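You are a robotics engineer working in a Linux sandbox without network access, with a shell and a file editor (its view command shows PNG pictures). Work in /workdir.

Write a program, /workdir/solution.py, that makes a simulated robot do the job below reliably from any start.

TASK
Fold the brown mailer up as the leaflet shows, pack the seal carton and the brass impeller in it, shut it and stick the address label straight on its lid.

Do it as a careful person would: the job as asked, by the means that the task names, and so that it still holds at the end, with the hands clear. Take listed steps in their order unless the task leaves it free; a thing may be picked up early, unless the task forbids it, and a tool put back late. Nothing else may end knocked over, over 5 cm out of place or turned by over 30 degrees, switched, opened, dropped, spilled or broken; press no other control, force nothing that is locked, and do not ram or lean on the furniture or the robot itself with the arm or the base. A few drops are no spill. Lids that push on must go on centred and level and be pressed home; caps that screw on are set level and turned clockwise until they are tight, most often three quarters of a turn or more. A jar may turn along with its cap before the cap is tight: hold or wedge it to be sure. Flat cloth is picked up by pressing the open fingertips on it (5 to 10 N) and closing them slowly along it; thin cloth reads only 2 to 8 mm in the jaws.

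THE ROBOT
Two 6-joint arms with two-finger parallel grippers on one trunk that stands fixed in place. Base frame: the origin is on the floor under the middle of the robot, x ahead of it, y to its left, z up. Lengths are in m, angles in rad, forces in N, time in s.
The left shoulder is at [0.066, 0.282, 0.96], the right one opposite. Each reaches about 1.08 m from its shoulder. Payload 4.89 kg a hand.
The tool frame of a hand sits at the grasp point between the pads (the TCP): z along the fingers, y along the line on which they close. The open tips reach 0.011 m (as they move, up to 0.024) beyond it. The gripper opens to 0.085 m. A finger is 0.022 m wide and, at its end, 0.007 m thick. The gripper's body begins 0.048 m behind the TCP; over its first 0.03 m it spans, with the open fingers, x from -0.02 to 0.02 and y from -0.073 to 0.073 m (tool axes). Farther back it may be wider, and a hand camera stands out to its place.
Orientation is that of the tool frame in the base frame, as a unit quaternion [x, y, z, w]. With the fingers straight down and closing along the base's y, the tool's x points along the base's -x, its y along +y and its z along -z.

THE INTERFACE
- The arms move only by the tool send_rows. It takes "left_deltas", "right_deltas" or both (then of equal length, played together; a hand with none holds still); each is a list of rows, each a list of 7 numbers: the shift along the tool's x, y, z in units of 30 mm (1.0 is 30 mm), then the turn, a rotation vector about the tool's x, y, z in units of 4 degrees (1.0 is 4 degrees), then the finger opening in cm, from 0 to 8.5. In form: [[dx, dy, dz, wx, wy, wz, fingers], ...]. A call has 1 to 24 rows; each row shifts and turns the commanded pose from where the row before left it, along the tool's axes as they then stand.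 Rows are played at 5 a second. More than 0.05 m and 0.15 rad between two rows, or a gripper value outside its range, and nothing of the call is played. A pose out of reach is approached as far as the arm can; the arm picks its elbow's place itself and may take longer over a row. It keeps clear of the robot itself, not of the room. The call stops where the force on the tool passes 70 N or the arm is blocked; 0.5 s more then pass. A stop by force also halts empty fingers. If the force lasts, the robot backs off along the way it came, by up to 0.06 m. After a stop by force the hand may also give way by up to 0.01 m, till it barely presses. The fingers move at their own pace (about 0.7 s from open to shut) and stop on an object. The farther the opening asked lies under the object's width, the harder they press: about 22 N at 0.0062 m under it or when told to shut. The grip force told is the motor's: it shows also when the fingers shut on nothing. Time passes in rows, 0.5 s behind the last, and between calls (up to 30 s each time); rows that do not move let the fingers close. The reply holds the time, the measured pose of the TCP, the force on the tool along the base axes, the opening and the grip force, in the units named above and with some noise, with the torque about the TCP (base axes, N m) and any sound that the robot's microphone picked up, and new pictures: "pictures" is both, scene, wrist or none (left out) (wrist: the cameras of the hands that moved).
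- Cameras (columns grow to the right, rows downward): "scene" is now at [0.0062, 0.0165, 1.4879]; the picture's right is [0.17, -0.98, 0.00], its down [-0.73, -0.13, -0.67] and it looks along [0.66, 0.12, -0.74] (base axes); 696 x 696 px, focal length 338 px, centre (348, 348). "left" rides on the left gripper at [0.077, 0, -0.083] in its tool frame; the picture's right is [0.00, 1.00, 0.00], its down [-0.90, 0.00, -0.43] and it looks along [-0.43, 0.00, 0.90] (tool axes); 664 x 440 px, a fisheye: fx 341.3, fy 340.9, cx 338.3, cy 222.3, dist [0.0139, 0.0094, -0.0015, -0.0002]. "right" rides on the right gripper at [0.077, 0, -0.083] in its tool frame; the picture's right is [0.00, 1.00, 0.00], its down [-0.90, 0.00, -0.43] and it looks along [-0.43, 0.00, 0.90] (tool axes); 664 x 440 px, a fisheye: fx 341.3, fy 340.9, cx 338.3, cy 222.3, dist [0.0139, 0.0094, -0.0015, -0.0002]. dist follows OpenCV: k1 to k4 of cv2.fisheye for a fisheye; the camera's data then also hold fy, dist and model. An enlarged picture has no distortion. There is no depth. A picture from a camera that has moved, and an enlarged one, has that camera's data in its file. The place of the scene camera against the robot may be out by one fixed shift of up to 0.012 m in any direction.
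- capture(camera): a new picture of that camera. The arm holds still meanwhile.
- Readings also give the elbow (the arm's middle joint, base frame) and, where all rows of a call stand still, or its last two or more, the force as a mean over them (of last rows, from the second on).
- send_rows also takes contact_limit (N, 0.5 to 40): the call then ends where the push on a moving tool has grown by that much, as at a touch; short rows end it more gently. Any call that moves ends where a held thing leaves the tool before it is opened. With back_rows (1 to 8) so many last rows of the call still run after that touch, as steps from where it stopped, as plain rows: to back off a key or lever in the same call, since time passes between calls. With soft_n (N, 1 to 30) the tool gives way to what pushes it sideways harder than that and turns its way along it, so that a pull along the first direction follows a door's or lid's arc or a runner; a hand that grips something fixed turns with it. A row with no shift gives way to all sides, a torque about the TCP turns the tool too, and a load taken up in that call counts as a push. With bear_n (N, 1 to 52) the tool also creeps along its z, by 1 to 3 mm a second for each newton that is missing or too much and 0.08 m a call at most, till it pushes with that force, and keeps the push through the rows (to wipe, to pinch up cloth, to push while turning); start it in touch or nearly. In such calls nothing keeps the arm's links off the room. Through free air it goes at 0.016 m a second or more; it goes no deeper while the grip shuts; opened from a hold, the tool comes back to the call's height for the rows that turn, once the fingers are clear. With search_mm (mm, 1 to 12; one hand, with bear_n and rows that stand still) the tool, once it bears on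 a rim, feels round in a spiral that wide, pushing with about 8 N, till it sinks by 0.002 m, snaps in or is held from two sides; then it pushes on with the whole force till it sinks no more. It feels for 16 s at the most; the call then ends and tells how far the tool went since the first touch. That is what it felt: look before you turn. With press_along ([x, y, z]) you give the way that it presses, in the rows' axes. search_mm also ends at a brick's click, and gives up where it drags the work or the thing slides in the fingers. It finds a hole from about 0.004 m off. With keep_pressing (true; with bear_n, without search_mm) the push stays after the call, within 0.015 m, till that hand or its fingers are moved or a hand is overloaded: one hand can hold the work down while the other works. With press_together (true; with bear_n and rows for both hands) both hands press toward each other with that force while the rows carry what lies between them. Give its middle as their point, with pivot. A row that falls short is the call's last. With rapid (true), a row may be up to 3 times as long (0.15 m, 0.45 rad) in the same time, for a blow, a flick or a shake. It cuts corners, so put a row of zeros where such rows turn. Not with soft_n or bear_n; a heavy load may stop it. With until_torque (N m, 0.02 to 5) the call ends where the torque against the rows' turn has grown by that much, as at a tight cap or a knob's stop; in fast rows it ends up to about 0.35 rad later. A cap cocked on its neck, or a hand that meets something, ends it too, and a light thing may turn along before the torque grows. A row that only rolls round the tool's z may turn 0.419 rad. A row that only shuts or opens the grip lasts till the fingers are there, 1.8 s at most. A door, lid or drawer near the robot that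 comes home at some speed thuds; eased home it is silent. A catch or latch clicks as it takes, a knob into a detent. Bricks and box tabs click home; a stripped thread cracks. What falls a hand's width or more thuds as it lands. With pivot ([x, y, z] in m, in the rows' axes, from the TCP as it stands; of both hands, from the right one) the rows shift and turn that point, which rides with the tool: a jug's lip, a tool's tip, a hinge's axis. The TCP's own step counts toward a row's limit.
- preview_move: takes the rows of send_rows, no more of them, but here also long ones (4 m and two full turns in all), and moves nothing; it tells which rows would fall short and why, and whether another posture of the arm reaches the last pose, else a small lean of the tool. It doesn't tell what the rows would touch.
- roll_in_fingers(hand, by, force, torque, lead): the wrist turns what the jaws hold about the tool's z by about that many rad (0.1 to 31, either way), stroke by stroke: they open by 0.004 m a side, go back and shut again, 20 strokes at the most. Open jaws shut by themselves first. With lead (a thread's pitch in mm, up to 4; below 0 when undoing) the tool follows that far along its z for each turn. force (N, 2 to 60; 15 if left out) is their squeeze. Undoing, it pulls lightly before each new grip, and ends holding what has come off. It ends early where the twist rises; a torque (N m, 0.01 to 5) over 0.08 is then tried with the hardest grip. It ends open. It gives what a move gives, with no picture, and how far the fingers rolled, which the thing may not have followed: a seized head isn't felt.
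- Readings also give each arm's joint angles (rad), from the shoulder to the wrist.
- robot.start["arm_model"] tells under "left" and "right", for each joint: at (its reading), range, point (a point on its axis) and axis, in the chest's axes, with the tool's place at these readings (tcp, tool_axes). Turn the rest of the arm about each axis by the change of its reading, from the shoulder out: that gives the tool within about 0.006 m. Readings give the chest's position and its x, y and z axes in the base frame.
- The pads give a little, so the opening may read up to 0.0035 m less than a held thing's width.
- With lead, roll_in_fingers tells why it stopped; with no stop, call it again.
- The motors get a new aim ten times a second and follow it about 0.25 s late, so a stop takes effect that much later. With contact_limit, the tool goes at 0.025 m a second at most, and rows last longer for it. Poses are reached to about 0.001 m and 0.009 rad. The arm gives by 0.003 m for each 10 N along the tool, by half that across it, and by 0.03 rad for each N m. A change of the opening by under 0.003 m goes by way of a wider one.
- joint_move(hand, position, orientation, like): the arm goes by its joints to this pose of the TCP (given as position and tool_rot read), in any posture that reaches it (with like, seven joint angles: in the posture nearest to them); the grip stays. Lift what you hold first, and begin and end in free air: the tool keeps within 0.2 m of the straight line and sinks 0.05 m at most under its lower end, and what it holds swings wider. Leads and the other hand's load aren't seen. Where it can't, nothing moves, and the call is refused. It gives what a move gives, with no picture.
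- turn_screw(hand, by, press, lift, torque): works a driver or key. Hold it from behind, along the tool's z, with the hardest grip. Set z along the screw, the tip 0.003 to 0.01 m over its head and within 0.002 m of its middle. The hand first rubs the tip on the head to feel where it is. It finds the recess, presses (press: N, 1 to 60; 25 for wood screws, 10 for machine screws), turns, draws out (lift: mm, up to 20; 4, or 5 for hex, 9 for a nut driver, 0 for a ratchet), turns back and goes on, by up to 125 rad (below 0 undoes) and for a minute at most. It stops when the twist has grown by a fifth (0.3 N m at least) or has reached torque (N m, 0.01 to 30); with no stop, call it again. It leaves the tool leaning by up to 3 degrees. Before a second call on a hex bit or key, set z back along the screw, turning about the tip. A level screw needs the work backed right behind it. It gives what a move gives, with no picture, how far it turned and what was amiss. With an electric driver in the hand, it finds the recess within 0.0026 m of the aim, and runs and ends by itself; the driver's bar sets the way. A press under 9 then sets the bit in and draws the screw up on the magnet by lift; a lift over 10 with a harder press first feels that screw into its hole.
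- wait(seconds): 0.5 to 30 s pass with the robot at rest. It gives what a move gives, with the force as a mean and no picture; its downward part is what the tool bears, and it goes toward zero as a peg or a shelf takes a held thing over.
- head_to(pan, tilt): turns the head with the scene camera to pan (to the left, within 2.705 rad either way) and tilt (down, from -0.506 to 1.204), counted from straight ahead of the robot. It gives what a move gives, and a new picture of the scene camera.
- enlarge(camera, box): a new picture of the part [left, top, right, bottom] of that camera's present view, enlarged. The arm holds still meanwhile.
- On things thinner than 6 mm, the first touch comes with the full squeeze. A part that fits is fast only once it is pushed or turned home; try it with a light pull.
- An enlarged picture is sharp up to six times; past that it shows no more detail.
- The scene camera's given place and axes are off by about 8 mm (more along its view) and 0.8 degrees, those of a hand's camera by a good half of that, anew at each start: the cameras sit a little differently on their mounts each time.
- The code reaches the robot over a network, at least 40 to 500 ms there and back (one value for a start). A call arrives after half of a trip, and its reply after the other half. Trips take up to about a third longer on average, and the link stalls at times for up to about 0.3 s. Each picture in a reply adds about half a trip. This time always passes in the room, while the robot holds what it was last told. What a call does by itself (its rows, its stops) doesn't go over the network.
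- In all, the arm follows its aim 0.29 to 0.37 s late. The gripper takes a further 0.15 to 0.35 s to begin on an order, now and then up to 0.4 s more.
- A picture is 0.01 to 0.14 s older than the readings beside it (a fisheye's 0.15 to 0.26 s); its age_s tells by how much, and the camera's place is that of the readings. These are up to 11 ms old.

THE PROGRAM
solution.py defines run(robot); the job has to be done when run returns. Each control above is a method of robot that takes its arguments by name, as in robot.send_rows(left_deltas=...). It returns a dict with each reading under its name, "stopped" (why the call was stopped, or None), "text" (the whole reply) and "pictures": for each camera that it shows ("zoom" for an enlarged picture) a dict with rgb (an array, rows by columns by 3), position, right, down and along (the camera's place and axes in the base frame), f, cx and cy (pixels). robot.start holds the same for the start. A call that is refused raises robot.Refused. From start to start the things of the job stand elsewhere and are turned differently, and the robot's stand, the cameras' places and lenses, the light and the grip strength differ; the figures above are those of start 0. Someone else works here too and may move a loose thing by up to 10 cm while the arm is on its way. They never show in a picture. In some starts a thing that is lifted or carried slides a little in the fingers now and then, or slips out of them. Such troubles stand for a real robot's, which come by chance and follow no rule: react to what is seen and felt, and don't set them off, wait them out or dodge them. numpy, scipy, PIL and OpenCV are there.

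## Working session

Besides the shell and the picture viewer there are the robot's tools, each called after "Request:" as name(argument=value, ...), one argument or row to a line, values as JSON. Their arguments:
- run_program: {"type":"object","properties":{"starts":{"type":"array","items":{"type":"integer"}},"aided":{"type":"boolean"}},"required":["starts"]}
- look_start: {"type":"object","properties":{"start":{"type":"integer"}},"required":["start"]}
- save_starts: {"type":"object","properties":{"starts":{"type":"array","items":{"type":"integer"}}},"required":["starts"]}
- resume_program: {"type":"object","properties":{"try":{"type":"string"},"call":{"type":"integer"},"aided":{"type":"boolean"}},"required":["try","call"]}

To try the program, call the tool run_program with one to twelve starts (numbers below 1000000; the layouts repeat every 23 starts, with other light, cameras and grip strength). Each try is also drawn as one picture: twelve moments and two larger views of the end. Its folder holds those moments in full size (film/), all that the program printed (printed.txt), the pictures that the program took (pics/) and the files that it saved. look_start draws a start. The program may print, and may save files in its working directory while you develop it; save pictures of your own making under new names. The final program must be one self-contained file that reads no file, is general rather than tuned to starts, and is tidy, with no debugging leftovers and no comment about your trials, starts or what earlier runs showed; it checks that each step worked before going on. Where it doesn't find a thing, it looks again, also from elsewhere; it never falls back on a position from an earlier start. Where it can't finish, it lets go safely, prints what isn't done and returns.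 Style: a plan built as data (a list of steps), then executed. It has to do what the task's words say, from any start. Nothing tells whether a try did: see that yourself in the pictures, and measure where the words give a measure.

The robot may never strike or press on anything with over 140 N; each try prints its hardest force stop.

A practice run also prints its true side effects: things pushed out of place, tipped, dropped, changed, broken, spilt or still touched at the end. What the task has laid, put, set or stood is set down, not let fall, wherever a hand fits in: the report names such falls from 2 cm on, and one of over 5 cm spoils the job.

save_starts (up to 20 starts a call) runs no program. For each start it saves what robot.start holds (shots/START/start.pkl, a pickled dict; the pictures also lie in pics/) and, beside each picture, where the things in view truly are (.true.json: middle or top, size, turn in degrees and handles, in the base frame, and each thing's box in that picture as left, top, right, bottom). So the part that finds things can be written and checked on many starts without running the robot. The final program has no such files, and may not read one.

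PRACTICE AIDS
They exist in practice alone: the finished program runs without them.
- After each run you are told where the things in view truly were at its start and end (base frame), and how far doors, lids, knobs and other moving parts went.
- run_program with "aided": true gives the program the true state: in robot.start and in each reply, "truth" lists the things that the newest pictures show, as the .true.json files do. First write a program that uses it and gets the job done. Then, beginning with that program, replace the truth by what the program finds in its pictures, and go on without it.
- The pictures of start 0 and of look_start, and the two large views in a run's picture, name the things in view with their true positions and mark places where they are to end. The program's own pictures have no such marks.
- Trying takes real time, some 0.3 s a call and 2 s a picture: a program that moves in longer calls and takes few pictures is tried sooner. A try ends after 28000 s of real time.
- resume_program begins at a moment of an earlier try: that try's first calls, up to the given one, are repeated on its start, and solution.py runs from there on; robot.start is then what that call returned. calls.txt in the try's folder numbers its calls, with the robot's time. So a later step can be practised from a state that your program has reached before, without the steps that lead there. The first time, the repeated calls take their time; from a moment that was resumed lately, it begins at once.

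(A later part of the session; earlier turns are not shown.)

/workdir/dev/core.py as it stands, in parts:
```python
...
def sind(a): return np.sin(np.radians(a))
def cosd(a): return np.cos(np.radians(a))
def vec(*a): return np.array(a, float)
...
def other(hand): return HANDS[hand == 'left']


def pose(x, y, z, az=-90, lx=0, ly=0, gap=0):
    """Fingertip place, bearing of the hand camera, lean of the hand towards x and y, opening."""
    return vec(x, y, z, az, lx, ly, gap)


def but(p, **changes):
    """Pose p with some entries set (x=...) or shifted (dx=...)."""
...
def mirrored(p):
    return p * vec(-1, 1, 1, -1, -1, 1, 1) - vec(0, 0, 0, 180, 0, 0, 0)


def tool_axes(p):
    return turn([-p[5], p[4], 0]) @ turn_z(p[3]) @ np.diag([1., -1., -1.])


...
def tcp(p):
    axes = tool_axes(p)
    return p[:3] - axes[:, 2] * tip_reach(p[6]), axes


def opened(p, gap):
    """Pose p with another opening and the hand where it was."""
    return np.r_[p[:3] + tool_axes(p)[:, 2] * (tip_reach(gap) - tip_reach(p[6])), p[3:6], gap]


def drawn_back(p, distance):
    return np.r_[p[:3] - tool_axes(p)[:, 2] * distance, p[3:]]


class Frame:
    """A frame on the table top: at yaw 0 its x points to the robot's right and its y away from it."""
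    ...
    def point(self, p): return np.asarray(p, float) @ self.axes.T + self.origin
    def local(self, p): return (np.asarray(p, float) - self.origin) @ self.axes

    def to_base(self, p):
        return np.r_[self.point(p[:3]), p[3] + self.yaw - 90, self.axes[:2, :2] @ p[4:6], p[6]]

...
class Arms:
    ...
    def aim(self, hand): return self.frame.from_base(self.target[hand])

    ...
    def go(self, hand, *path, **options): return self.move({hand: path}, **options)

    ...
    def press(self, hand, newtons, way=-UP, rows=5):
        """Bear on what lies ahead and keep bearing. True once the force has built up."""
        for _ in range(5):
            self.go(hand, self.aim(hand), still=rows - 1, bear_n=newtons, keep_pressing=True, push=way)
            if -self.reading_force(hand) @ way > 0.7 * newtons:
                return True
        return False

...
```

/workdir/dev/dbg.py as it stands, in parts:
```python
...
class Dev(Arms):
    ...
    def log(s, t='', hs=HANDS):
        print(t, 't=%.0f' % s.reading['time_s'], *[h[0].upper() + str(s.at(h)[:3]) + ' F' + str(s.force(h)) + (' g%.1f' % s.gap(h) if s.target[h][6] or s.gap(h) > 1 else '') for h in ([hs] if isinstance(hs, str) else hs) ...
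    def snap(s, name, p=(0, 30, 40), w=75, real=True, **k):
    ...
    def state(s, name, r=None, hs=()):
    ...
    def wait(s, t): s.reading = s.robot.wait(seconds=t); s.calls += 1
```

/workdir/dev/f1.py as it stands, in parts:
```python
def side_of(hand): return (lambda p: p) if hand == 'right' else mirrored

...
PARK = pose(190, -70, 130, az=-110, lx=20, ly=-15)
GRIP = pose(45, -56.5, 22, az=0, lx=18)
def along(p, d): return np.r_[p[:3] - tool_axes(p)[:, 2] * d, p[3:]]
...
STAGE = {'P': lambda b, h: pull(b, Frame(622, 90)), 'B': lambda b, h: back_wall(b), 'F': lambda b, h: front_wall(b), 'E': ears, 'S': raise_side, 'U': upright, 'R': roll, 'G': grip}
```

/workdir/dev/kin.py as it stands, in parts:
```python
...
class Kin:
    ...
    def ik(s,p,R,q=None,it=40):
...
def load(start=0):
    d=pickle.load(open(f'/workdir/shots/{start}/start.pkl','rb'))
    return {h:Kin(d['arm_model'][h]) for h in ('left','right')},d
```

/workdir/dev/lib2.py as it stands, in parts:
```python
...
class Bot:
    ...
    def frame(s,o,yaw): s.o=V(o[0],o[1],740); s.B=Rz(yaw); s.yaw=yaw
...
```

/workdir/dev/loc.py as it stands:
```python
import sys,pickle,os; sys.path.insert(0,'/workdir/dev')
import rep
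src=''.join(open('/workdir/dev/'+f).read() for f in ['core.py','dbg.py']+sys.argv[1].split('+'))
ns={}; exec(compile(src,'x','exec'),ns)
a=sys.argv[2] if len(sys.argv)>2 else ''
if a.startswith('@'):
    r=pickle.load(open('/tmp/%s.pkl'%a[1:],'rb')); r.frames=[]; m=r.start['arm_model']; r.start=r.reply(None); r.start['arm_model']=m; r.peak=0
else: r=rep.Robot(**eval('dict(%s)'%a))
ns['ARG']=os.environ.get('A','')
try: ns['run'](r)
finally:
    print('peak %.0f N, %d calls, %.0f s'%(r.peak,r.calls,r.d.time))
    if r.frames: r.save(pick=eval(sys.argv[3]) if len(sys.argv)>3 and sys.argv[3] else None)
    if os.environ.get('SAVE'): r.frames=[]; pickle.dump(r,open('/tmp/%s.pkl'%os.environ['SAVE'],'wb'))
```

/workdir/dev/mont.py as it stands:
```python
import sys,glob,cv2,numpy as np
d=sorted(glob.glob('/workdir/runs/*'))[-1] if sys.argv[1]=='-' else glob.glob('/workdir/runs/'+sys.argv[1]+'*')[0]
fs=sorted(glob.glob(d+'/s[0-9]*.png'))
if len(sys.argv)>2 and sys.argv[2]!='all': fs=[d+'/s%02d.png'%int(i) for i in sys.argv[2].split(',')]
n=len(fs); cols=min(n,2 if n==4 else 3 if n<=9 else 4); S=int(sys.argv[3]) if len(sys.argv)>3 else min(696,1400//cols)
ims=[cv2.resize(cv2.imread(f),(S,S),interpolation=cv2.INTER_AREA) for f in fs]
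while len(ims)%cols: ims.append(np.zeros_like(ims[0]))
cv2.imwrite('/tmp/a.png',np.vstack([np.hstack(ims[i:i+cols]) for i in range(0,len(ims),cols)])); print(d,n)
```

Request:
resume_program(
  try="025_start0",
  call=76,
  aided=true,
)

```text
start 0: the program ran to its end; ended at 207 s after 21 calls; force stops 0; side effects: ml box front is still touched; picture: runs/026_start0/film.png
truly, at the start (base frame, m): brown mailer middle [0.724, 0.101, 0.741], turned -103.0 degrees; seal carton middle [0.834, -0.19, 0.749], turned -50.0 degrees; brown mailer inside top [0.728, 0.1, 0.743], turned -103.0 degrees; brass impeller middle [0.728, -0.191, 0.749], turned 21.0 degrees; address label middle [0.857, 0.378, 0.815], turned -76.0 degrees; brown mailer left front ear middle [0.666, 0.233, 0.741], turned to -0.0 degrees (shut 90.0, open 0.0); brown mailer left inner wall middle [0.769, 0.29, 0.741], turned to 0.0 degrees (shut 90.0, open 0.0); brown mailer left wall top middle [0.761, 0.257, 0.741], turned to 0.0 degrees (shut 90.0, open 0.0); brown mailer left outer wall middle [0.753, 0.223, 0.741], turned to -0.0 degrees (shut 90.0, open 0.0); brown mailer front wall middle [0.639, 0.122, 0.741], turned to 0.0 degrees (shut 90.0, open 0.0); label feeder middle [0.891, 0.387, 0.777], turned -76.0 degrees; brown mailer left back ear middle [0.835, 0.193, 0.741], turned to 0.0 degrees (shut 90.0, open 0.0); brown mailer right inner wall middle [0.679, -0.088, 0.741], turned to 0.0 degrees (shut 90.0, open 0.0); brown mailer right wall top middle [0.687, -0.054, 0.741], turned to 0.0 degrees (shut 90.0, open 0.0); brown mailer right front ear middle [0.613, 0.009, 0.741], turned to -0.0 degrees (shut 90.0, open 0.0); brown mailer right outer wall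 middle [0.695, -0.02, 0.741], turned to -0.0 degrees (shut 90.0, open 0.0)
truly, at the end (base frame, m): brown mailer middle [0.619, 0.096, 0.742], turned -89.0 degrees; seal carton middle [0.834, -0.19, 0.749], turned -50.0 degrees; brown mailer inside top [0.623, 0.096, 0.743], turned -89.0 degrees; address label middle [0.857, 0.378, 0.815], turned -76.0 degrees; brown mailer left wall top middle [0.618, 0.187, 0.806], turned to 69.8 degrees (shut 90.0, open 0.0); brown mailer front wall middle [0.562, 0.096, 0.773], turned to 89.4 degrees (shut 90.0, open 0.0); brown mailer left inner wall middle [0.618, 0.182, 0.776], turned to 107.1 degrees (shut 90.0, open 0.0); brown mailer right inner wall middle [0.62, 0.01, 0.774], turned to 90.4 degrees (shut 90.0, open 0.0); brown mailer left outer wall middle [0.618, 0.19, 0.773], turned to 89.7 degrees (shut 90.0, open 0.0); brown mailer right outer wall middle [0.62, 0.003, 0.774], turned to 89.5 degrees (shut 90.0, open 0.0); brown mailer right wall top middle [0.62, 0.006, 0.805], turned to 89.0 degrees (shut 90.0, open 0.0); brown mailer left front ear middle [0.587, 0.186, 0.772], turned to 89.5 degrees (shut 90.0, open 0.0); brown mailer left back ear middle [0.653, 0.187, 0.774], turned to 89.5 degrees (shut 90.0, open 0.0); brown mailer left lid wing middle [0.686, 0.202, 0.859], turned to 0.0 degrees (shut 90.0, open 0.0); brown mailer lid middle [0.687, 0.097, 0.859], turned to 0.2 degrees (shut 90.0, open 0.0); brown mailer back wall middle [0.679, 0.097, 0.773], turned to 84.6 degrees (shut 90.0, open 0.0)
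truly, parts that move: brown mailer left front ear turns from 90 (shut) to 0 (open) degrees: -0 at the start, -0 to 90 on the way, 89.5 at the end; brown mailer left inner wall turns from 90 (shut) to 0 (open) degrees: 0 at the start, 0 to 107.1 on the way, 107.1 at the end; brown mailer left wall top turns from 90 (shut) to 0 (open) degrees: 0 at the start, 0 to 92.3 on the way, 69.8 at the end; brown mailer left outer wall turns from 90 (shut) to 0 (open) degrees: -0 at the start, -0 to 90.4 on the way, 89.7 at the end; brown mailer front wall turns from 90 (shut) to 0 (open) degrees: 0 at the start, 0 to 89.9 on the way, 89.4 at the end; brown mailer left back ear turns from 90 (shut) to 0 (open) degrees: 0 at the start, 0 to 90.1 on the way, 89.5 at the end; brown mailer right inner wall turns from 90 (shut) to 0 (open) degrees: 0 at the start, 0 to 121.3 on the way, 90.4 at the end; brown mailer right wall top turns from 90 (shut) to 0 (open) degrees: 0 at the start, 0 to 90 on the way, 89 at the end
  c1 t169 #1 start @[-5. -4.  2.] 1/0 BW=84 FW=90 LBE=77 LFE=87 RFE=90 RIW=90 ROW=90 RWT=89
  c4 t177 grip @[-1.  0.  2.] 0/0 BW=84 FW=90 LBE=77 LFE=87 RFE=90 RIW=90 ROW=90 RWT=89 L[-46.4 -56.7  22. ] F[-0.3  0.9  0.2] g3.2 R[ 45.2 -56.5  22.2] F[ 0.4 -0.8  0.6] g3.3
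  c7 t182 #2 held @[-1.  0.  2.] 0/0 BW=84 FW=90 LFE=87 RFE=90 RIW=90 ROW=90 RWT=89
held t=182 L[-190.1  -69.7  129.6] F[-0.  -0.1 -0.8] R[ 45.2 -56.4  22.1] F[ 0.1 -0.4  1.6] g2.7 
  c10 t189 #3 85 @[-0.  0.  2.] 0/0 BW=84 FW=90 LBE=89 LFE=89 LIW=4 LOW=86 LWT=4 RFE=90 RIW=90 ROW=90 RWT=89
  c12 t193 b @[1. 1. 2.] -1/0 FW=90 LBE=90 LFE=90 LIW=13 LOW=90 LWT=54 RFE=90 RIW=90 ROW=90 RWT=89
  !! stopped in row 7 (left hand): the held thing left the tool; the commanded pose is now the measured one
  c14 t197 d @[0. 1. 1.] 0/0 BW=84 FW=90 LBE=89 LFE=89 LIW=49 LOW=88 LWT=92 RFE=90 RIW=90 ROW=90 RWT=89 L[-78.9   9.6  35.9] F[ 0.8 -0.5  1. ] g36.4
  c15 t199 pinch @[-1.  2.  1.] -1/0 BW=85 FW=89 LBE=89 LFE=89 LIW=83 LOW=89 LWT=84 RFE=90 RIW=90 ROW=90 RWT=89 L[-86.1  21.2  28.3] F[  8.3 -10.3  20.3] g19.6
  c16 t201 pressed @[0. 2. 2.] -1/0 BW=85 FW=89 LBE=90 LFE=90 LIW=107 LOW=90 LWT=70 RFE=90 RIW=90 ROW=90 RWT=89 L[-88.9  22.9  14.6] F[ 3.2 -8.2 34.3] g12.1
  c17 t204 gap 10 @[0. 2. 2.] -1/0 BW=85 FW=89 LBE=90 LFE=90 LIW=107 LOW=90 LWT=70 RFE=90 RIW=90 ROW=90 RWT=89 L[-88.7  22.2  13.5] F[ 0.6 -6.9 48.6] g12.1
  c20 t206 #4 done @[0. 1. 2.] 0/0 FW=89 LBE=90 LFE=90 LIW=107 LOW=90 LWT=70 RFE=90 RIW=90 ROW=90 RWT=89
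```

```bash
cd /workdir; python3 dev/mont.py - all 460
```

```text
/workdir/runs/026_start0 4
```

View /tmp/a.png

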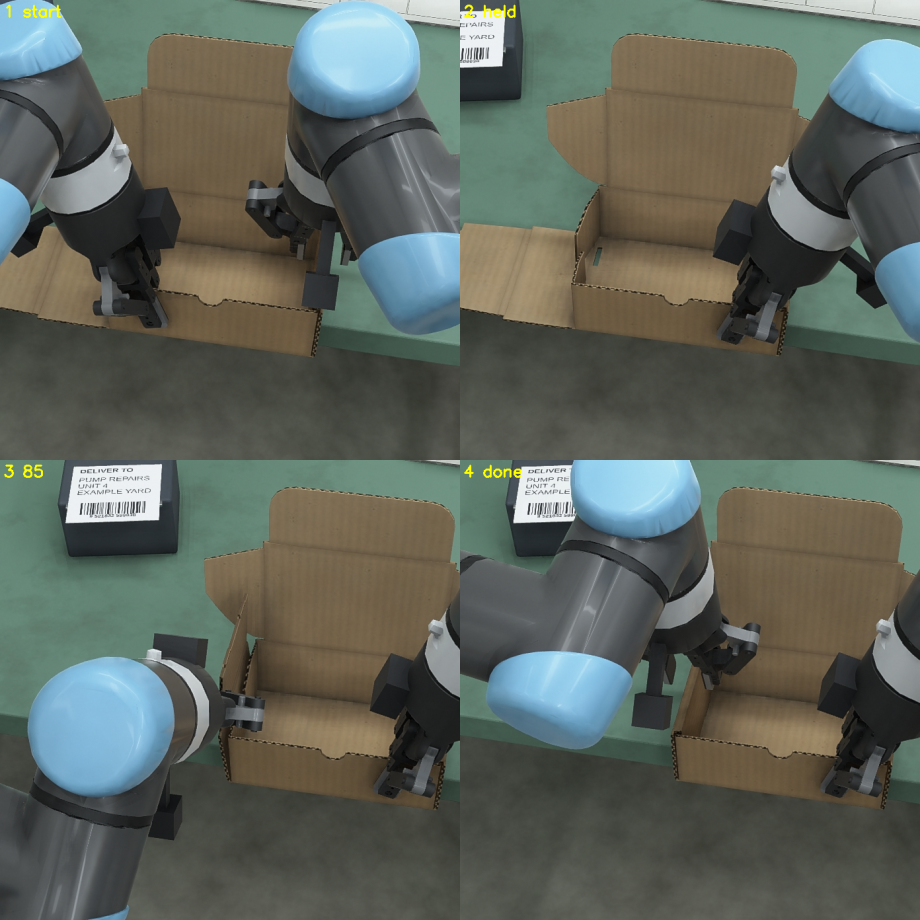

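```bash
cd /workdir; cat > dev/t.py <<'E'
def run(robot):
    b = Dev(robot); b.frame = Frame(622, 90); b.snap('start', real=True); b.frame = b.true; b.target['right'][6] = 0
    def st(n):
        b.state(n); A = [b.A['left ' + k] for k in ('outer wall', 'wall top', 'inner wall')]; c = np.cumsum(A)
        P = vec(93.2, 1.5) + sum(L * vec(cosd(t), sind(t)) for L, t in zip((63.1, 6.9, 63.1), c)); print('     ', A, 'tab', P.round(2))
    b.go('left', mirrored(PARK)); b.snap('free', p=(-85, 10, 20), w=28); st('free')
    b.wait(4); st('waited'); print(b.reading['text'][:1500])
E
cat dev/core.py dev/dbg.py dev/f1.py dev/t.py > solution.py; tail -22 runs/026_start0/calls.txt | tr '\n' ';'; ls runs/026_start0 runs/026_start0/film
```

```text
76 169.3 s enlarge;77 169.5 s capture;78 169.6 s enlarge;79 173.5 s send_rows;80 174.8 s send_rows;81 176.6 s send_rows;82 178.3 s send_rows;83 182.4 s send_rows;84 182.5 s enlarge;85 185.4 s send_rows;86 188.7 s send_rows;87 188.8 s enlarge;88 191.2 s send_rows;89 193.1 s send_rows;90 195.2 s send_rows;91 196.9 s send_rows;92 199.1 s send_rows;93 201.4 s send_rows;94 203.5 s send_rows;95 205.3 s send_rows;96 206.4 s send_rows;97 206.5 s enlarge;runs/026_start0:
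calls.txt
film
film.png
pics
printed.txt
s01.png
s02.png
s03.png
s04.png
solution.py

runs/026_start0/film:
00_151s.png
01_160s.png
02_160s.png
03_168s.png
04_169s.png
05_169s.png
06_182s.png
07_182s.png
08_193s.png
09_204s.png
10_204s.png
11_207s.png
```

Request:
resume_program(
  try="026_start0",
  call=97,
  aided=true,
)

```text
start 0: the program ran to its end; ended at 212 s after 5 calls; force stops 0; side effects: ml box front is still touched; picture: runs/027_start0/film.png
truly, at the start (base frame, m): brown mailer middle [0.724, 0.101, 0.741], turned -103.0 degrees; seal carton middle [0.834, -0.19, 0.749], turned -50.0 degrees; brown mailer inside top [0.728, 0.1, 0.743], turned -103.0 degrees; brass impeller middle [0.728, -0.191, 0.749], turned 21.0 degrees; address label middle [0.857, 0.378, 0.815], turned -76.0 degrees; brown mailer left front ear middle [0.666, 0.233, 0.741], turned to -0.0 degrees (shut 90.0, open 0.0); brown mailer left inner wall middle [0.769, 0.29, 0.741], turned to 0.0 degrees (shut 90.0, open 0.0); brown mailer left wall top middle [0.761, 0.257, 0.741], turned to 0.0 degrees (shut 90.0, open 0.0); brown mailer left outer wall middle [0.753, 0.223, 0.741], turned to -0.0 degrees (shut 90.0, open 0.0); brown mailer front wall middle [0.639, 0.122, 0.741], turned to 0.0 degrees (shut 90.0, open 0.0); label feeder middle [0.891, 0.387, 0.777], turned -76.0 degrees; brown mailer left back ear middle [0.835, 0.193, 0.741], turned to 0.0 degrees (shut 90.0, open 0.0); brown mailer right inner wall middle [0.679, -0.088, 0.741], turned to 0.0 degrees (shut 90.0, open 0.0); brown mailer right wall top middle [0.687, -0.054, 0.741], turned to 0.0 degrees (shut 90.0, open 0.0); brown mailer right front ear middle [0.613,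 0.009, 0.741], turned to -0.0 degrees (shut 90.0, open 0.0); brown mailer right outer wall middle [0.695, -0.02, 0.741], turned to -0.0 degrees (shut 90.0, open 0.0)
truly, at the end (base frame, m): brown mailer middle [0.618, 0.097, 0.742], turned -89.0 degrees; seal carton middle [0.834, -0.19, 0.749], turned -50.0 degrees; brown mailer inside top [0.622, 0.097, 0.743], turned -89.0 degrees; address label middle [0.857, 0.378, 0.815], turned -76.0 degrees; brown mailer front wall middle [0.561, 0.095, 0.773], turned to 89.6 degrees (shut 90.0, open 0.0); brown mailer right inner wall middle [0.62, 0.01, 0.774], turned to 90.3 degrees (shut 90.0, open 0.0); brown mailer right outer wall middle [0.62, 0.003, 0.773], turned to 89.5 degrees (shut 90.0, open 0.0); brown mailer right wall top middle [0.62, 0.006, 0.805], turned to 89.0 degrees (shut 90.0, open 0.0); brown mailer right back ear middle [0.654, 0.007, 0.774], turned to 89.5 degrees (shut 90.0, open 0.0); brown mailer back wall middle [0.677, 0.098, 0.773], turned to 84.9 degrees (shut 90.0, open 0.0); brown mailer left front ear middle [0.584, 0.186, 0.772], turned to 89.5 degrees (shut 90.0, open 0.0); brown mailer left inner wall middle [0.616, 0.183, 0.773], turned to 86.3 degrees (shut 90.0, open 0.0); brown mailer right lid wing middle [0.686, -0.007, 0.859], turned to 1.2 degrees (shut 90.0, open 0.0); brown mailer lid middle [0.685, 0.098, 0.859], turned to 0.2 degrees (shut 90.0, open 0.0); brown mailer left wall top middle [0.616, 0.187, 0.804], turned to 93.0 degrees (shut 90.0, open 0.0); brown mailer left outer wall middle [0.616, 0.19, 0.773], turned to 89.6 degrees (shut 90.0, open 0.0)
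truly, parts that move: brown mailer left front ear turns from 90 (shut) to 0 (open) degrees: -0 at the start, -0 to 90 on the way, 89.5 at the end; brown mailer left inner wall turns from 90 (shut) to 0 (open) degrees: 0 at the start, 0 to 101.3 on the way, 86.3 at the end; brown mailer left wall top turns from 90 (shut) to 0 (open) degrees: 0 at the start, 0 to 93.8 on the way, 93 at the end; brown mailer left outer wall turns from 90 (shut) to 0 (open) degrees: -0 at the start, -0 to 90.4 on the way, 89.6 at the end; brown mailer front wall turns from 90 (shut) to 0 (open) degrees: 0 at the start, 0 to 89.7 on the way, 89.6 at the end; brown mailer left back ear turns from 90 (shut) to 0 (open) degrees: 0 at the start, 0 to 90.1 on the way, 89.5 at the end; brown mailer right inner wall turns from 90 (shut) to 0 (open) degrees: 0 at the start, 0 to 90.3 on the way, 90.3 at the end; brown mailer right wall top turns from 90 (shut) to 0 (open) degrees: 0 at the start, 0 to 89.1 on the way, 89 at the end
  c1 t205 #1 start @[-6. -4.  2.] 1/0 FW=90 LBE=90 LFE=90 LIW=86 LOW=90 LWT=93 RBE=90 RIW=90 ROW=90 RWT=89
  c3 t208 #2 free @[-1.  0.  2.] 0/0 BW=85 FW=90 LFE=90 LIW=86 LWT=93 RBE=90 RIW=90 ROW=90 RWT=89
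  c3 t208 free @[-1.  0.  2.] 0/0 BW=85 FW=90 LFE=90 LIW=86 LWT=93 RBE=90 RIW=90 ROW=90 RWT=89
      [89.6, 93.0, 86.3] tab [85.5  1.2]
  c4 t212 waited @[-1.  0.  2.] 0/0 BW=85 FW=90 LFE=90 LIW=86 LWT=93 RBE=90 RIW=90 ROW=90 RWT=89
      [89.6, 93.0, 86.3] tab [85.5  1.2]
time_s: 212.3
left_position: [0.5393, 0.2958, 0.8916]
left_tool_rot: [-0.176, 0.961, -0.19, 0.099]
left_contact_force: [0.1, -0.2, -0.3]
left_mean force: [0.12, -0.01, 0.01]
left_moment: [-0.02, -0.01, -0.01]
left_finger_gap: 0.0001
left_gripper_force: 17.9
left_joint angles: [-0.22, 0.087, 0.0, 2.321, 2.606, 1.182, 0.183]
left_elbow: [0.0988, 0.422, 1.3808]
right_position: [0.5623, 0.042, 0.7845]
right_tool_rot: [0.705, -0.691, -0.11, -0.111]
right_contact_force: [-0.1, -0.4, 3.2]
right_mean force: [-0.3, 0.19, 2.01]
right_moment: [-0.1, -0.1, 0.01]
right_finger_gap: 0.0026
right_gripper_force: 16.7
right_joint angles: [0.443, 0.663, 0.0, 1.756, 2.555, 1.286, -1.127]
right_elbow: [0.2919, -0.2986, 1.2955]
chest position: [-0.0001, 0.0, 0.96]
chest axes: [[1.0, 0.0, 0.0], [0.0, 1.0, 0.0], [0.0, 0.0, 1.0]]
head pan, tilt: [0.176, 0.841]
```

```bash
cd /workdir; python3 dev/mont.py - all 600
```

```text
/workdir/runs/027_start0 2
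```

View /tmp/a.png

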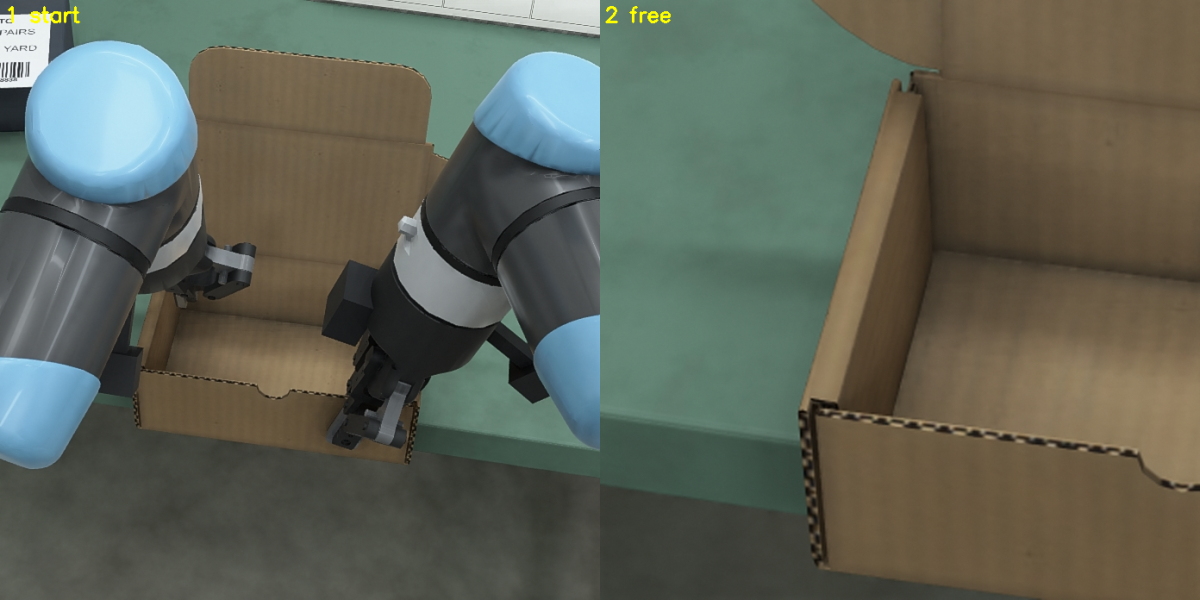

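```bash
cd /workdir/dev; cat kin.py | head -70; cat > /tmp/k.py <<'E'
import sys; sys.path.insert(0,'/workdir/dev')
from kin import *
exec(open('/workdir/dev/core.py').read())
K,st=load(0)
for h in ('right','left'):
  for X in (680,720,760):
    for Y in (0,90,170):
        f=Frame(X,Y); k=K[h]; q=k.q0.copy() if hasattr(k,'q0') else k.q.copy(); out=[]
        keep=k.q.copy()
        for az in (-90,):
          for a in range(0,125,5):
            p=f.to_base(pose(0,71.5-20*sind(a),173+20*cosd(a),az=az,ly=-a)); t,R=tcp(p)
            k.q,e=k.ik(t/1000,R)
            if e>0.001: break
          out.append(a-5)
        k.q=keep
        print(h,X,Y,out,end=' | ')
    print()
E
python3 /tmp/k.py
```

```text
import numpy as np, pickle
from scipy.spatial.transform import Rotation as Rot
def rv(v):
    t=np.linalg.norm(v)
    if t<1e-12: return np.eye(3)
    k=np.array(v)/t; K=np.array([[0,-k[2],k[1]],[k[2],0,-k[0]],[-k[1],k[0],0]])
    return np.eye(3)+np.sin(t)*K+(1-np.cos(t))*K@K
def logr(R): return Rot.from_matrix(R).as_rotvec()
class Kin:
    def __init__(s,m,chest=(0,0,0.96)):
        I=[0,1,3,4,5,6]
        s.at=np.array(m['at'])[I]; s.rng=np.array(m['range'])[I]; s.pt=np.array(m['point'])[I]+chest
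        s.ax=np.array(m['axis'])[I]; s.ax/=np.linalg.norm(s.ax,axis=1)[:,None]
        s.tcp=np.array(m['tcp'])+chest; s.R0=Rot.from_matrix(np.array(m['tool_axes']).T).as_matrix(); s.q=s.at.copy()
    def fk(s,q):
        R=np.eye(3); t=np.zeros(3); P=[];A=[]
        for i in range(6):
            P.append(R@s.pt[i]+t); A.append(R@s.ax[i])
            Ri=rv(s.ax[i]*(q[i]-s.at[i])); t=t+R@(s.pt[i]-Ri@s.pt[i]); R=R@Ri
        return R@s.tcp+t,R@s.R0,np.array(P),np.array(A)
    def ik(s,p,R,q=None,it=40):
        q=(s.q if q is None else q).copy()
        for _ in range(it):
            pp,RR,P,A=s.fk(q); e=np.r_[p-pp,0.3*logr(R@RR.T)]
            if np.linalg.norm(e)<2e-5: break
            J=np.r_[np.cross(A,pp-P).T,0.3*A.T]
            dq=J.T@np.linalg.solve(J@J.T+1e-4*np.eye(6),e); dq*=min(1,0.3/max(1e-9,np.abs(dq).max()))
            q=np.clip(q+dq,s.rng[:,0],s.rng[:,1])
        return q,np.linalg.norm(e)
    def caps(s,q):
        "capsules of forearm, wrists and the tool's barrel"
        p,R,P,A=s.fk(q); z=R[:,2]; W=P[5]-z*0.1
        n=P[4]-P[3]; n/=np.linalg.norm(n); a=W-P[4]; a/=np.linalg.norm(a); cam=p+R@[0.083,0,-0.101]
        return [(P[2],P[3],0.04),(P[3]-n*0.02,P[3]+n*0.12,0.04),(P[4]-a*0.01,P[4]+a*0.11,0.04),(W-z*0.02,W+z*0.06,0.04),(W,p-z*0.125,0.04),(p-z*0.103,cam,0.018),(p-z*0.064-R[:,1]*0.052,p-z*0.064+R[:,1]*0.052,0.02)]
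def segd(a,b,c,d):
    t=np.linspace(0,1,15)[:,None]; X=a+t*(b-a); v=d-c; u=np.clip((X-c)@v/(v@v),0,1)[:,None]
    return np.linalg.norm(X-c-u*v,axis=1).min()
def load(start=0):
    d=pickle.load(open(f'/workdir/shots/{start}/start.pkl','rb'))
    return {h:Kin(d['arm_model'][h]) for h in ('left','right')},d
right 680 0 [115] | right 680 90 [115] | right 680 170 [-5] | 
right 720 0 [115] | right 720 90 [-5] | right 720 170 [-5] | 
right 760 0 [115] | right 760 90 [-5] | right 760 170 [-5] | 
left 680 0 [115] | left 680 90 [115] | left 680 170 [105] | 
left 720 0 [115] | left 720 90 [115] | left 720 170 [110] | 
left 760 0 [115] | left 760 90 [115] | left 760 170 [115] | 
```

```bash
cd /workdir/dev; cat > f2.py <<'E'

def push_back(b, hand):
    m = side_of(hand); b.go(other(hand), side_of(other(hand))(PARK))
    b.go(hand, m(but(GRIP, dy=72)), step=14); b.frame = Frame(*b.frame.point([0, 72, 0])[:2], b.frame.yaw)
    b.go(hand, m(but(GRIP, gap=24)), still=2); b.go(hand, m(drawn_back(but(GRIP, gap=24), 80)), m(but(PARK, az=-60)), m(PARK)); b.snap('back', w=100)

def item(b, name):
    t = [t for t in b.reading['truth'] if t['name'] == name] or [t for t in b.robot.start['truth'] if t['name'] == name]
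    return b.frame.local(1000 * np.array(t[0]['centre'])), t[0]['yaw'] + 90 - b.frame.yaw

def pack(b, hand):
    v = dict(p=(0, 0, 30), az=180, el=50, width=0.35)
    if not b.local: b.reading = b.robot.capture(camera='scene')
    found = {n: item(b, n) for n in ('seal carton', 'brass impeller')}
    for name, width, x, y, az in (('seal carton', 48, -26, 2, -90), ('brass impeller', 52, 24, 0, -50)):
        c, yaw = found[name]; a = (yaw % 180 - 180) if width == 48 else az
        g = pose(c[0], c[1], 6, az=a, gap=width + 22)
        b.go(hand, but(g, z=110), but(g, z=40)); b.go(hand, g, step=15); b.go(hand, but(g, gap=width - 9), still=3); b.state('held', hs=hand); print(b.reading[hand + '_gripper_force'] if not b.local else '')
        g = but(g, gap=width - 9); p = pose(x, y, 9, az=az, gap=width - 9)
        b.go(hand, but(g, z=84), but(p, z=84), step=30, still=2); b.state('over', hs=hand)
        b.go(hand, but(p, z=16), step=15); b.go(hand, but(p, z=4), contact_limit=4); b.state('down', hs=hand)
        p = opened(b.aim(hand), width + 6); b.go(hand, p, still=2); b.snap('put', **v)
        if width == 48:
            b.go(hand, but(p, z=32), but(p, z=32, x=-10, gap=0), but(p, z=32, x=18, gap=0), but(p, z=9, x=18, gap=0), step=20); b.go(hand, but(p, z=9, x=-5.5, gap=0), step=6)
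            p = but(p, x=5, gap=0); b.go(hand, but(p, z=12)); b.snap('nudged', **v)
        b.go(hand, but(p, z=100))
    b.go(hand, PARK); b.snap('packed', **v); print([item(b, n) for n in found])

SIDE = pose(89.8, -24, 36, ly=-15)
def let_go(b, hand):
    p = b.aim(hand)
    if abs(p[0]) < 120:
        p = opened(p, 26); b.go(hand, p, still=2); b.go(hand, drawn_back(p, 70), side_of(hand)(PARK))

def hold_side(b, hand):
    m = side_of(hand); g = but(SIDE, gap=40)
    b.go(hand, m(drawn_back(g, 70)), m(g)); b.go(hand, m(but(SIDE, gap=16)), still=2); b.go(hand, m(SIDE), still=3); b.state('side', hs=hand)
    let_go(b, other(hand))

def wing(b, hand):
    m = side_of(hand); s = 1 if hand == 'right' else -1; v = dict(p=(s * 80, 50, 120), az=180, el=70, width=0.35)
    def die(across, out, gap=70): return m(pose(81.8 + out, 67.5 - across + gap / 2, 122, az=-180, lx=65, gap=gap))
    b.go(hand, m(pose(200, 40, 150, az=-180, lx=50)), die(-22, 90), die(-22, 32)); b.snap('ready', real=False, **v)
    b.go(hand, *[die(*p) for p in ((-5, 31), (9, 29), (22, 22))], step=15); b.snap('70', real=False, **v)
    b.go(hand, *[die(*p) for p in ((32, 12), (36, -2), (32, -17), (26, -28))], step=15); b.snap('130', **v)
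    b.go(hand, die(14, -30, 28), step=15, still=1); b.go(hand, die(3, -30, 3), still=4); b.snap('pinched', **v); b.log('pinched', hand)
    b.go(hand, die(25, -28, 60), die(42, -10), die(44, 20), die(44, 60), step=20); b.snap('free', **v)
    b.go(hand, m(PARK))

def lid_point(lid, r, back=85): return vec(56.5, 1.5) + 62.9 * vec(cosd(back), sind(back)) + r * vec(-sind(lid), cosd(lid))
def tuck(b, hand):
    v = dict(p=(0, 20, 130), az=-110, el=10, width=0.45)
    def f(a, gap=0, r=22, lid=-5):
        y, z = lid_point(lid, 109.6) + r * vec(-sind(a), cosd(a)); return pose(25, y, z, az=0, ly=-a, gap=gap)
    b.go(hand, pose(150, 20, 250, az=-45), f(-5, 50, 80), f(-5, 50)); b.go(hand, f(-5, 14), still=2); b.go(hand, f(-5), still=3); b.snap('tuck', **v)
    b.go(hand, *[f(a) for a in range(10, 106, 19)], still=3); b.snap('folded', **v); b.log('folded')
    b.go(hand, f(80), f(58)); b.go(hand, f(58, 30), still=2); b.go(hand, f(58, 30, 80)); b.snap('free', **v)

def hold_top(b, hand):
    m = side_of(hand); p = opened(b.aim(hand), 26); b.go(hand, p, still=2); t = pose(100, 0, 70, az=0, lx=22)
    b.go(hand, drawn_back(p, 60), m(but(t, z=100)), m(but(t, z=76))); b.press(hand, 15); b.state('top', hs=hand)

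def straddle(lid, fold, d=30, slack=0, x=15):
    "fingertips on the lid and on the tuck, each d from their fold"
    apex = lid_point(lid, 109.6); half = 90 - fold / 2; tilt = lid + half - 2 * (90 - fold / 2) + 0
    tilt = lid - half
    y, z = apex + (d * cosd(half) - slack) * vec(sind(tilt), -cosd(tilt))
    return pose(x, y, z, az=0, ly=-tilt, gap=2 * (d * sind(half) + 1.5 / cosd(half)))

def shut(b, hand):
    v = dict(p=(0, 0, 100), az=-100, el=10, width=0.45)
    b.go(hand, pose(40, 20, 260, az=0), but(straddle(5, 75, slack=45), gap=64), but(straddle(0, 70, slack=12), gap=64)); b.snap('ready', **v)
    b.go(hand, straddle(10, 75), straddle(20, 85), straddle(32, 96), straddle(45, 106), step=15); b.snap('45', **v); b.log('45')
    b.go(hand, straddle(56, 108), straddle(66, 106), step=10); b.snap('66', **v); b.log('66')
    b.go(hand, straddle(74, 98, 18), step=8); b.state('74', hs=hand)
    p = b.aim(hand); y = p[1] + p[6] / 2
    b.go(hand, pose(15, -30 - 30, 84, az=0, ly=-10, gap=60), step=8); b.snap('80', **v)
    b.go(hand, pose(15, -30 - 30, 63, az=0, ly=-10, gap=60), contact_limit=10); b.snap('shut', **v); b.log('shut'); b.wait(3)
    b.go(hand, pose(15, -60, 120, az=0, gap=60), PARK); b.wait(3); b.snap('end', **v)
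STAGE.update(K=push_back, I=pack, H=hold_side, W=wing, T=tuck, D=hold_top, L=shut)
E
echo "TODO='KI'" > t.py
python3 - <<'E'
s=open('/workdir/dev/f1.py').read()
s=s.replace("along(","drawn_back(").replace("def drawn_back(p, d): return np.r_[p[:3] - tool_axes(p)[:, 2] * d, p[3:]]\n","")
open('/workdir/dev/f1.py','w').write(s)
E
time A=PBFGegEUSRGsr SAVE=s3 python3 loc.py f1.py+f2.py+t.py "items={'seal carton':(0.834,-0.19,-50),'brass impeller':(0.728,-0.191,0)}" | tail -4 | cut -c1-250;  A=KI SAVE=s4 V=1 python3 loc.py f1.py+f2.py+t.py @s3 | sed 's/[LR][FB]E=[0-9]* //g; s/[LR][IO]W=[0-9]* //g; s/[LR]WT=[0-9]* //g' | cut -c1-330
```

```text
  c70 t183 pressed @[3. 2. 4.] -1/1 BW=84 FW=90 LBE=90 LFE=90 LIW=90 LOW=90 LWT=91 RBE=90 RFE=90 RIW=89 ROW=89 RWT=89 L[-87.6  19.8  11.2] F[ 0.1 -2.8 54.3] g9.6
  c71 t185 gap 10 @[3. 2. 4.] -1/1 BW=83 FW=90 LBE=90 LFE=90 LIW=90 LOW=90 LWT=91 RBE=90 RFE=90 RIW=89 ROW=89 RWT=89 L[-87.7  19.7  11. ] F[-0.4 -3.6 49. ] g10.6
  c73 t187 #19 done @[2. 0. 4.] -0/1 BW=83 FW=90 LBE=90 LFE=90 LIW=89 LOW=89 LWT=89 RBE=90 RFE=90 RIW=89 ROW=89 RWT=89
peak 55 N, 72 calls, 188 s
  c0 t188 #1 start @[-2. -2.  4.] -1/1 BW=83 FW=90 | 
  c4 t196 #2 back @[1. 0. 1.] 0/0 BW=83 FW=89 | knuckleR>FW:2 linkR>FW:2 linkR>RIW:4 padR>FW
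  c7 t202 held @[1. 0. 1.] 0/0 BW=83 FW=89 R[276.9 148.5   3.5] F[ 0.  -0.4 -0.2] g47.9 | padR>seal carton padR>top

  c8 t206 over @[-122.  -77.    2.] -20/0 BW=85 FW=89 Lid=2 R[-24.9   2.7  84.1] F[0.4 0.1 0.4] g47.9 | barrelR>TF couplerR>TF:0 couplerR>lid:1 padR>seal carton stalkR>TF
  c10 t209 down @[-126.  -77.    4.] -19/2 BW=85 FW=89 Lid=3 TF=3 R[-24.    4.   36.6] F[ 0.6  0.3 12.5] g47.9 | barrelR>RLW:3 barrelR>TF barrelR>lid:1 couplerR>TF:0 couplerR>lid:1 padR>seal carton stalkR>TF stalkR>lid
  c11 t210 #3 put @[-126.  -77.    4.] -19/2 BW=85 FW=89 Lid=3 TF=3 | barrelR>RLW:3 barrelR>TF barrelR>lid:0 couplerR>lid:2 padR>seal carton stalkR>TF:0 stalkR>lid
  c14 t214 #4 nudged @[-100. -113.    2.] -5/0 BW=84 FW=90 Lid=-11 RLW=-5 TF=11 | barrelR>RLW barrelR>TF barrelR>lid couplerR>lid:2 padR>seal carton stalkR>RLW stalkR>TF stalkR>lid
  c18 t221 held @[   -716.   -2235. -141778.] -33/42 BW=83 FW=90 R[280.3  43.3   3.3] F[-0.   0.1 -0.9] g52.0 | barrelR>RLW barrelR>TF barrelR>lid:0 camR>RLW:1 camR>lid:4 couplerL>TF:1 padL>LLW padR>brass impeller padR>top stalkR>RLW

  c19 t225 over @[  -1180.   -3516. -389937.] -75/27 BW=83 FW=90 R[24.7 -0.5 83.4] F[-0.1 -0.2 -1.1] g52.0 | padR>brass impeller
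  c21 t227 down @[  -1425.   -4609. -670919.] 88/96 BW=83 FW=90 R[24.7 -0.3 17.7] F[ 0.  -0.4  2.7] g51.9 | padR>brass impeller padR>seal carton
  c22 t229 #5 put @[  -1701.   -5166. -864509.] -39/46 BW=83 FW=90 | padR>brass impeller padR>seal carton
  c24 t232 #6 packed @[   -2107.    -6468. -1377047.] 169/115 BW=83 FW=90 | padR>brass impeller:2 padR>seal carton
[(array([-31.8,   3.6,   9.5]), np.float64(90.95433527734875)), (array([24.2, -1.4,  9. ]), np.float64(91.90040748402778))]
peak 61 N, 96 calls, 232 s
real	0m46.782s
user	0m46.579s
sys	0m0.241s
```

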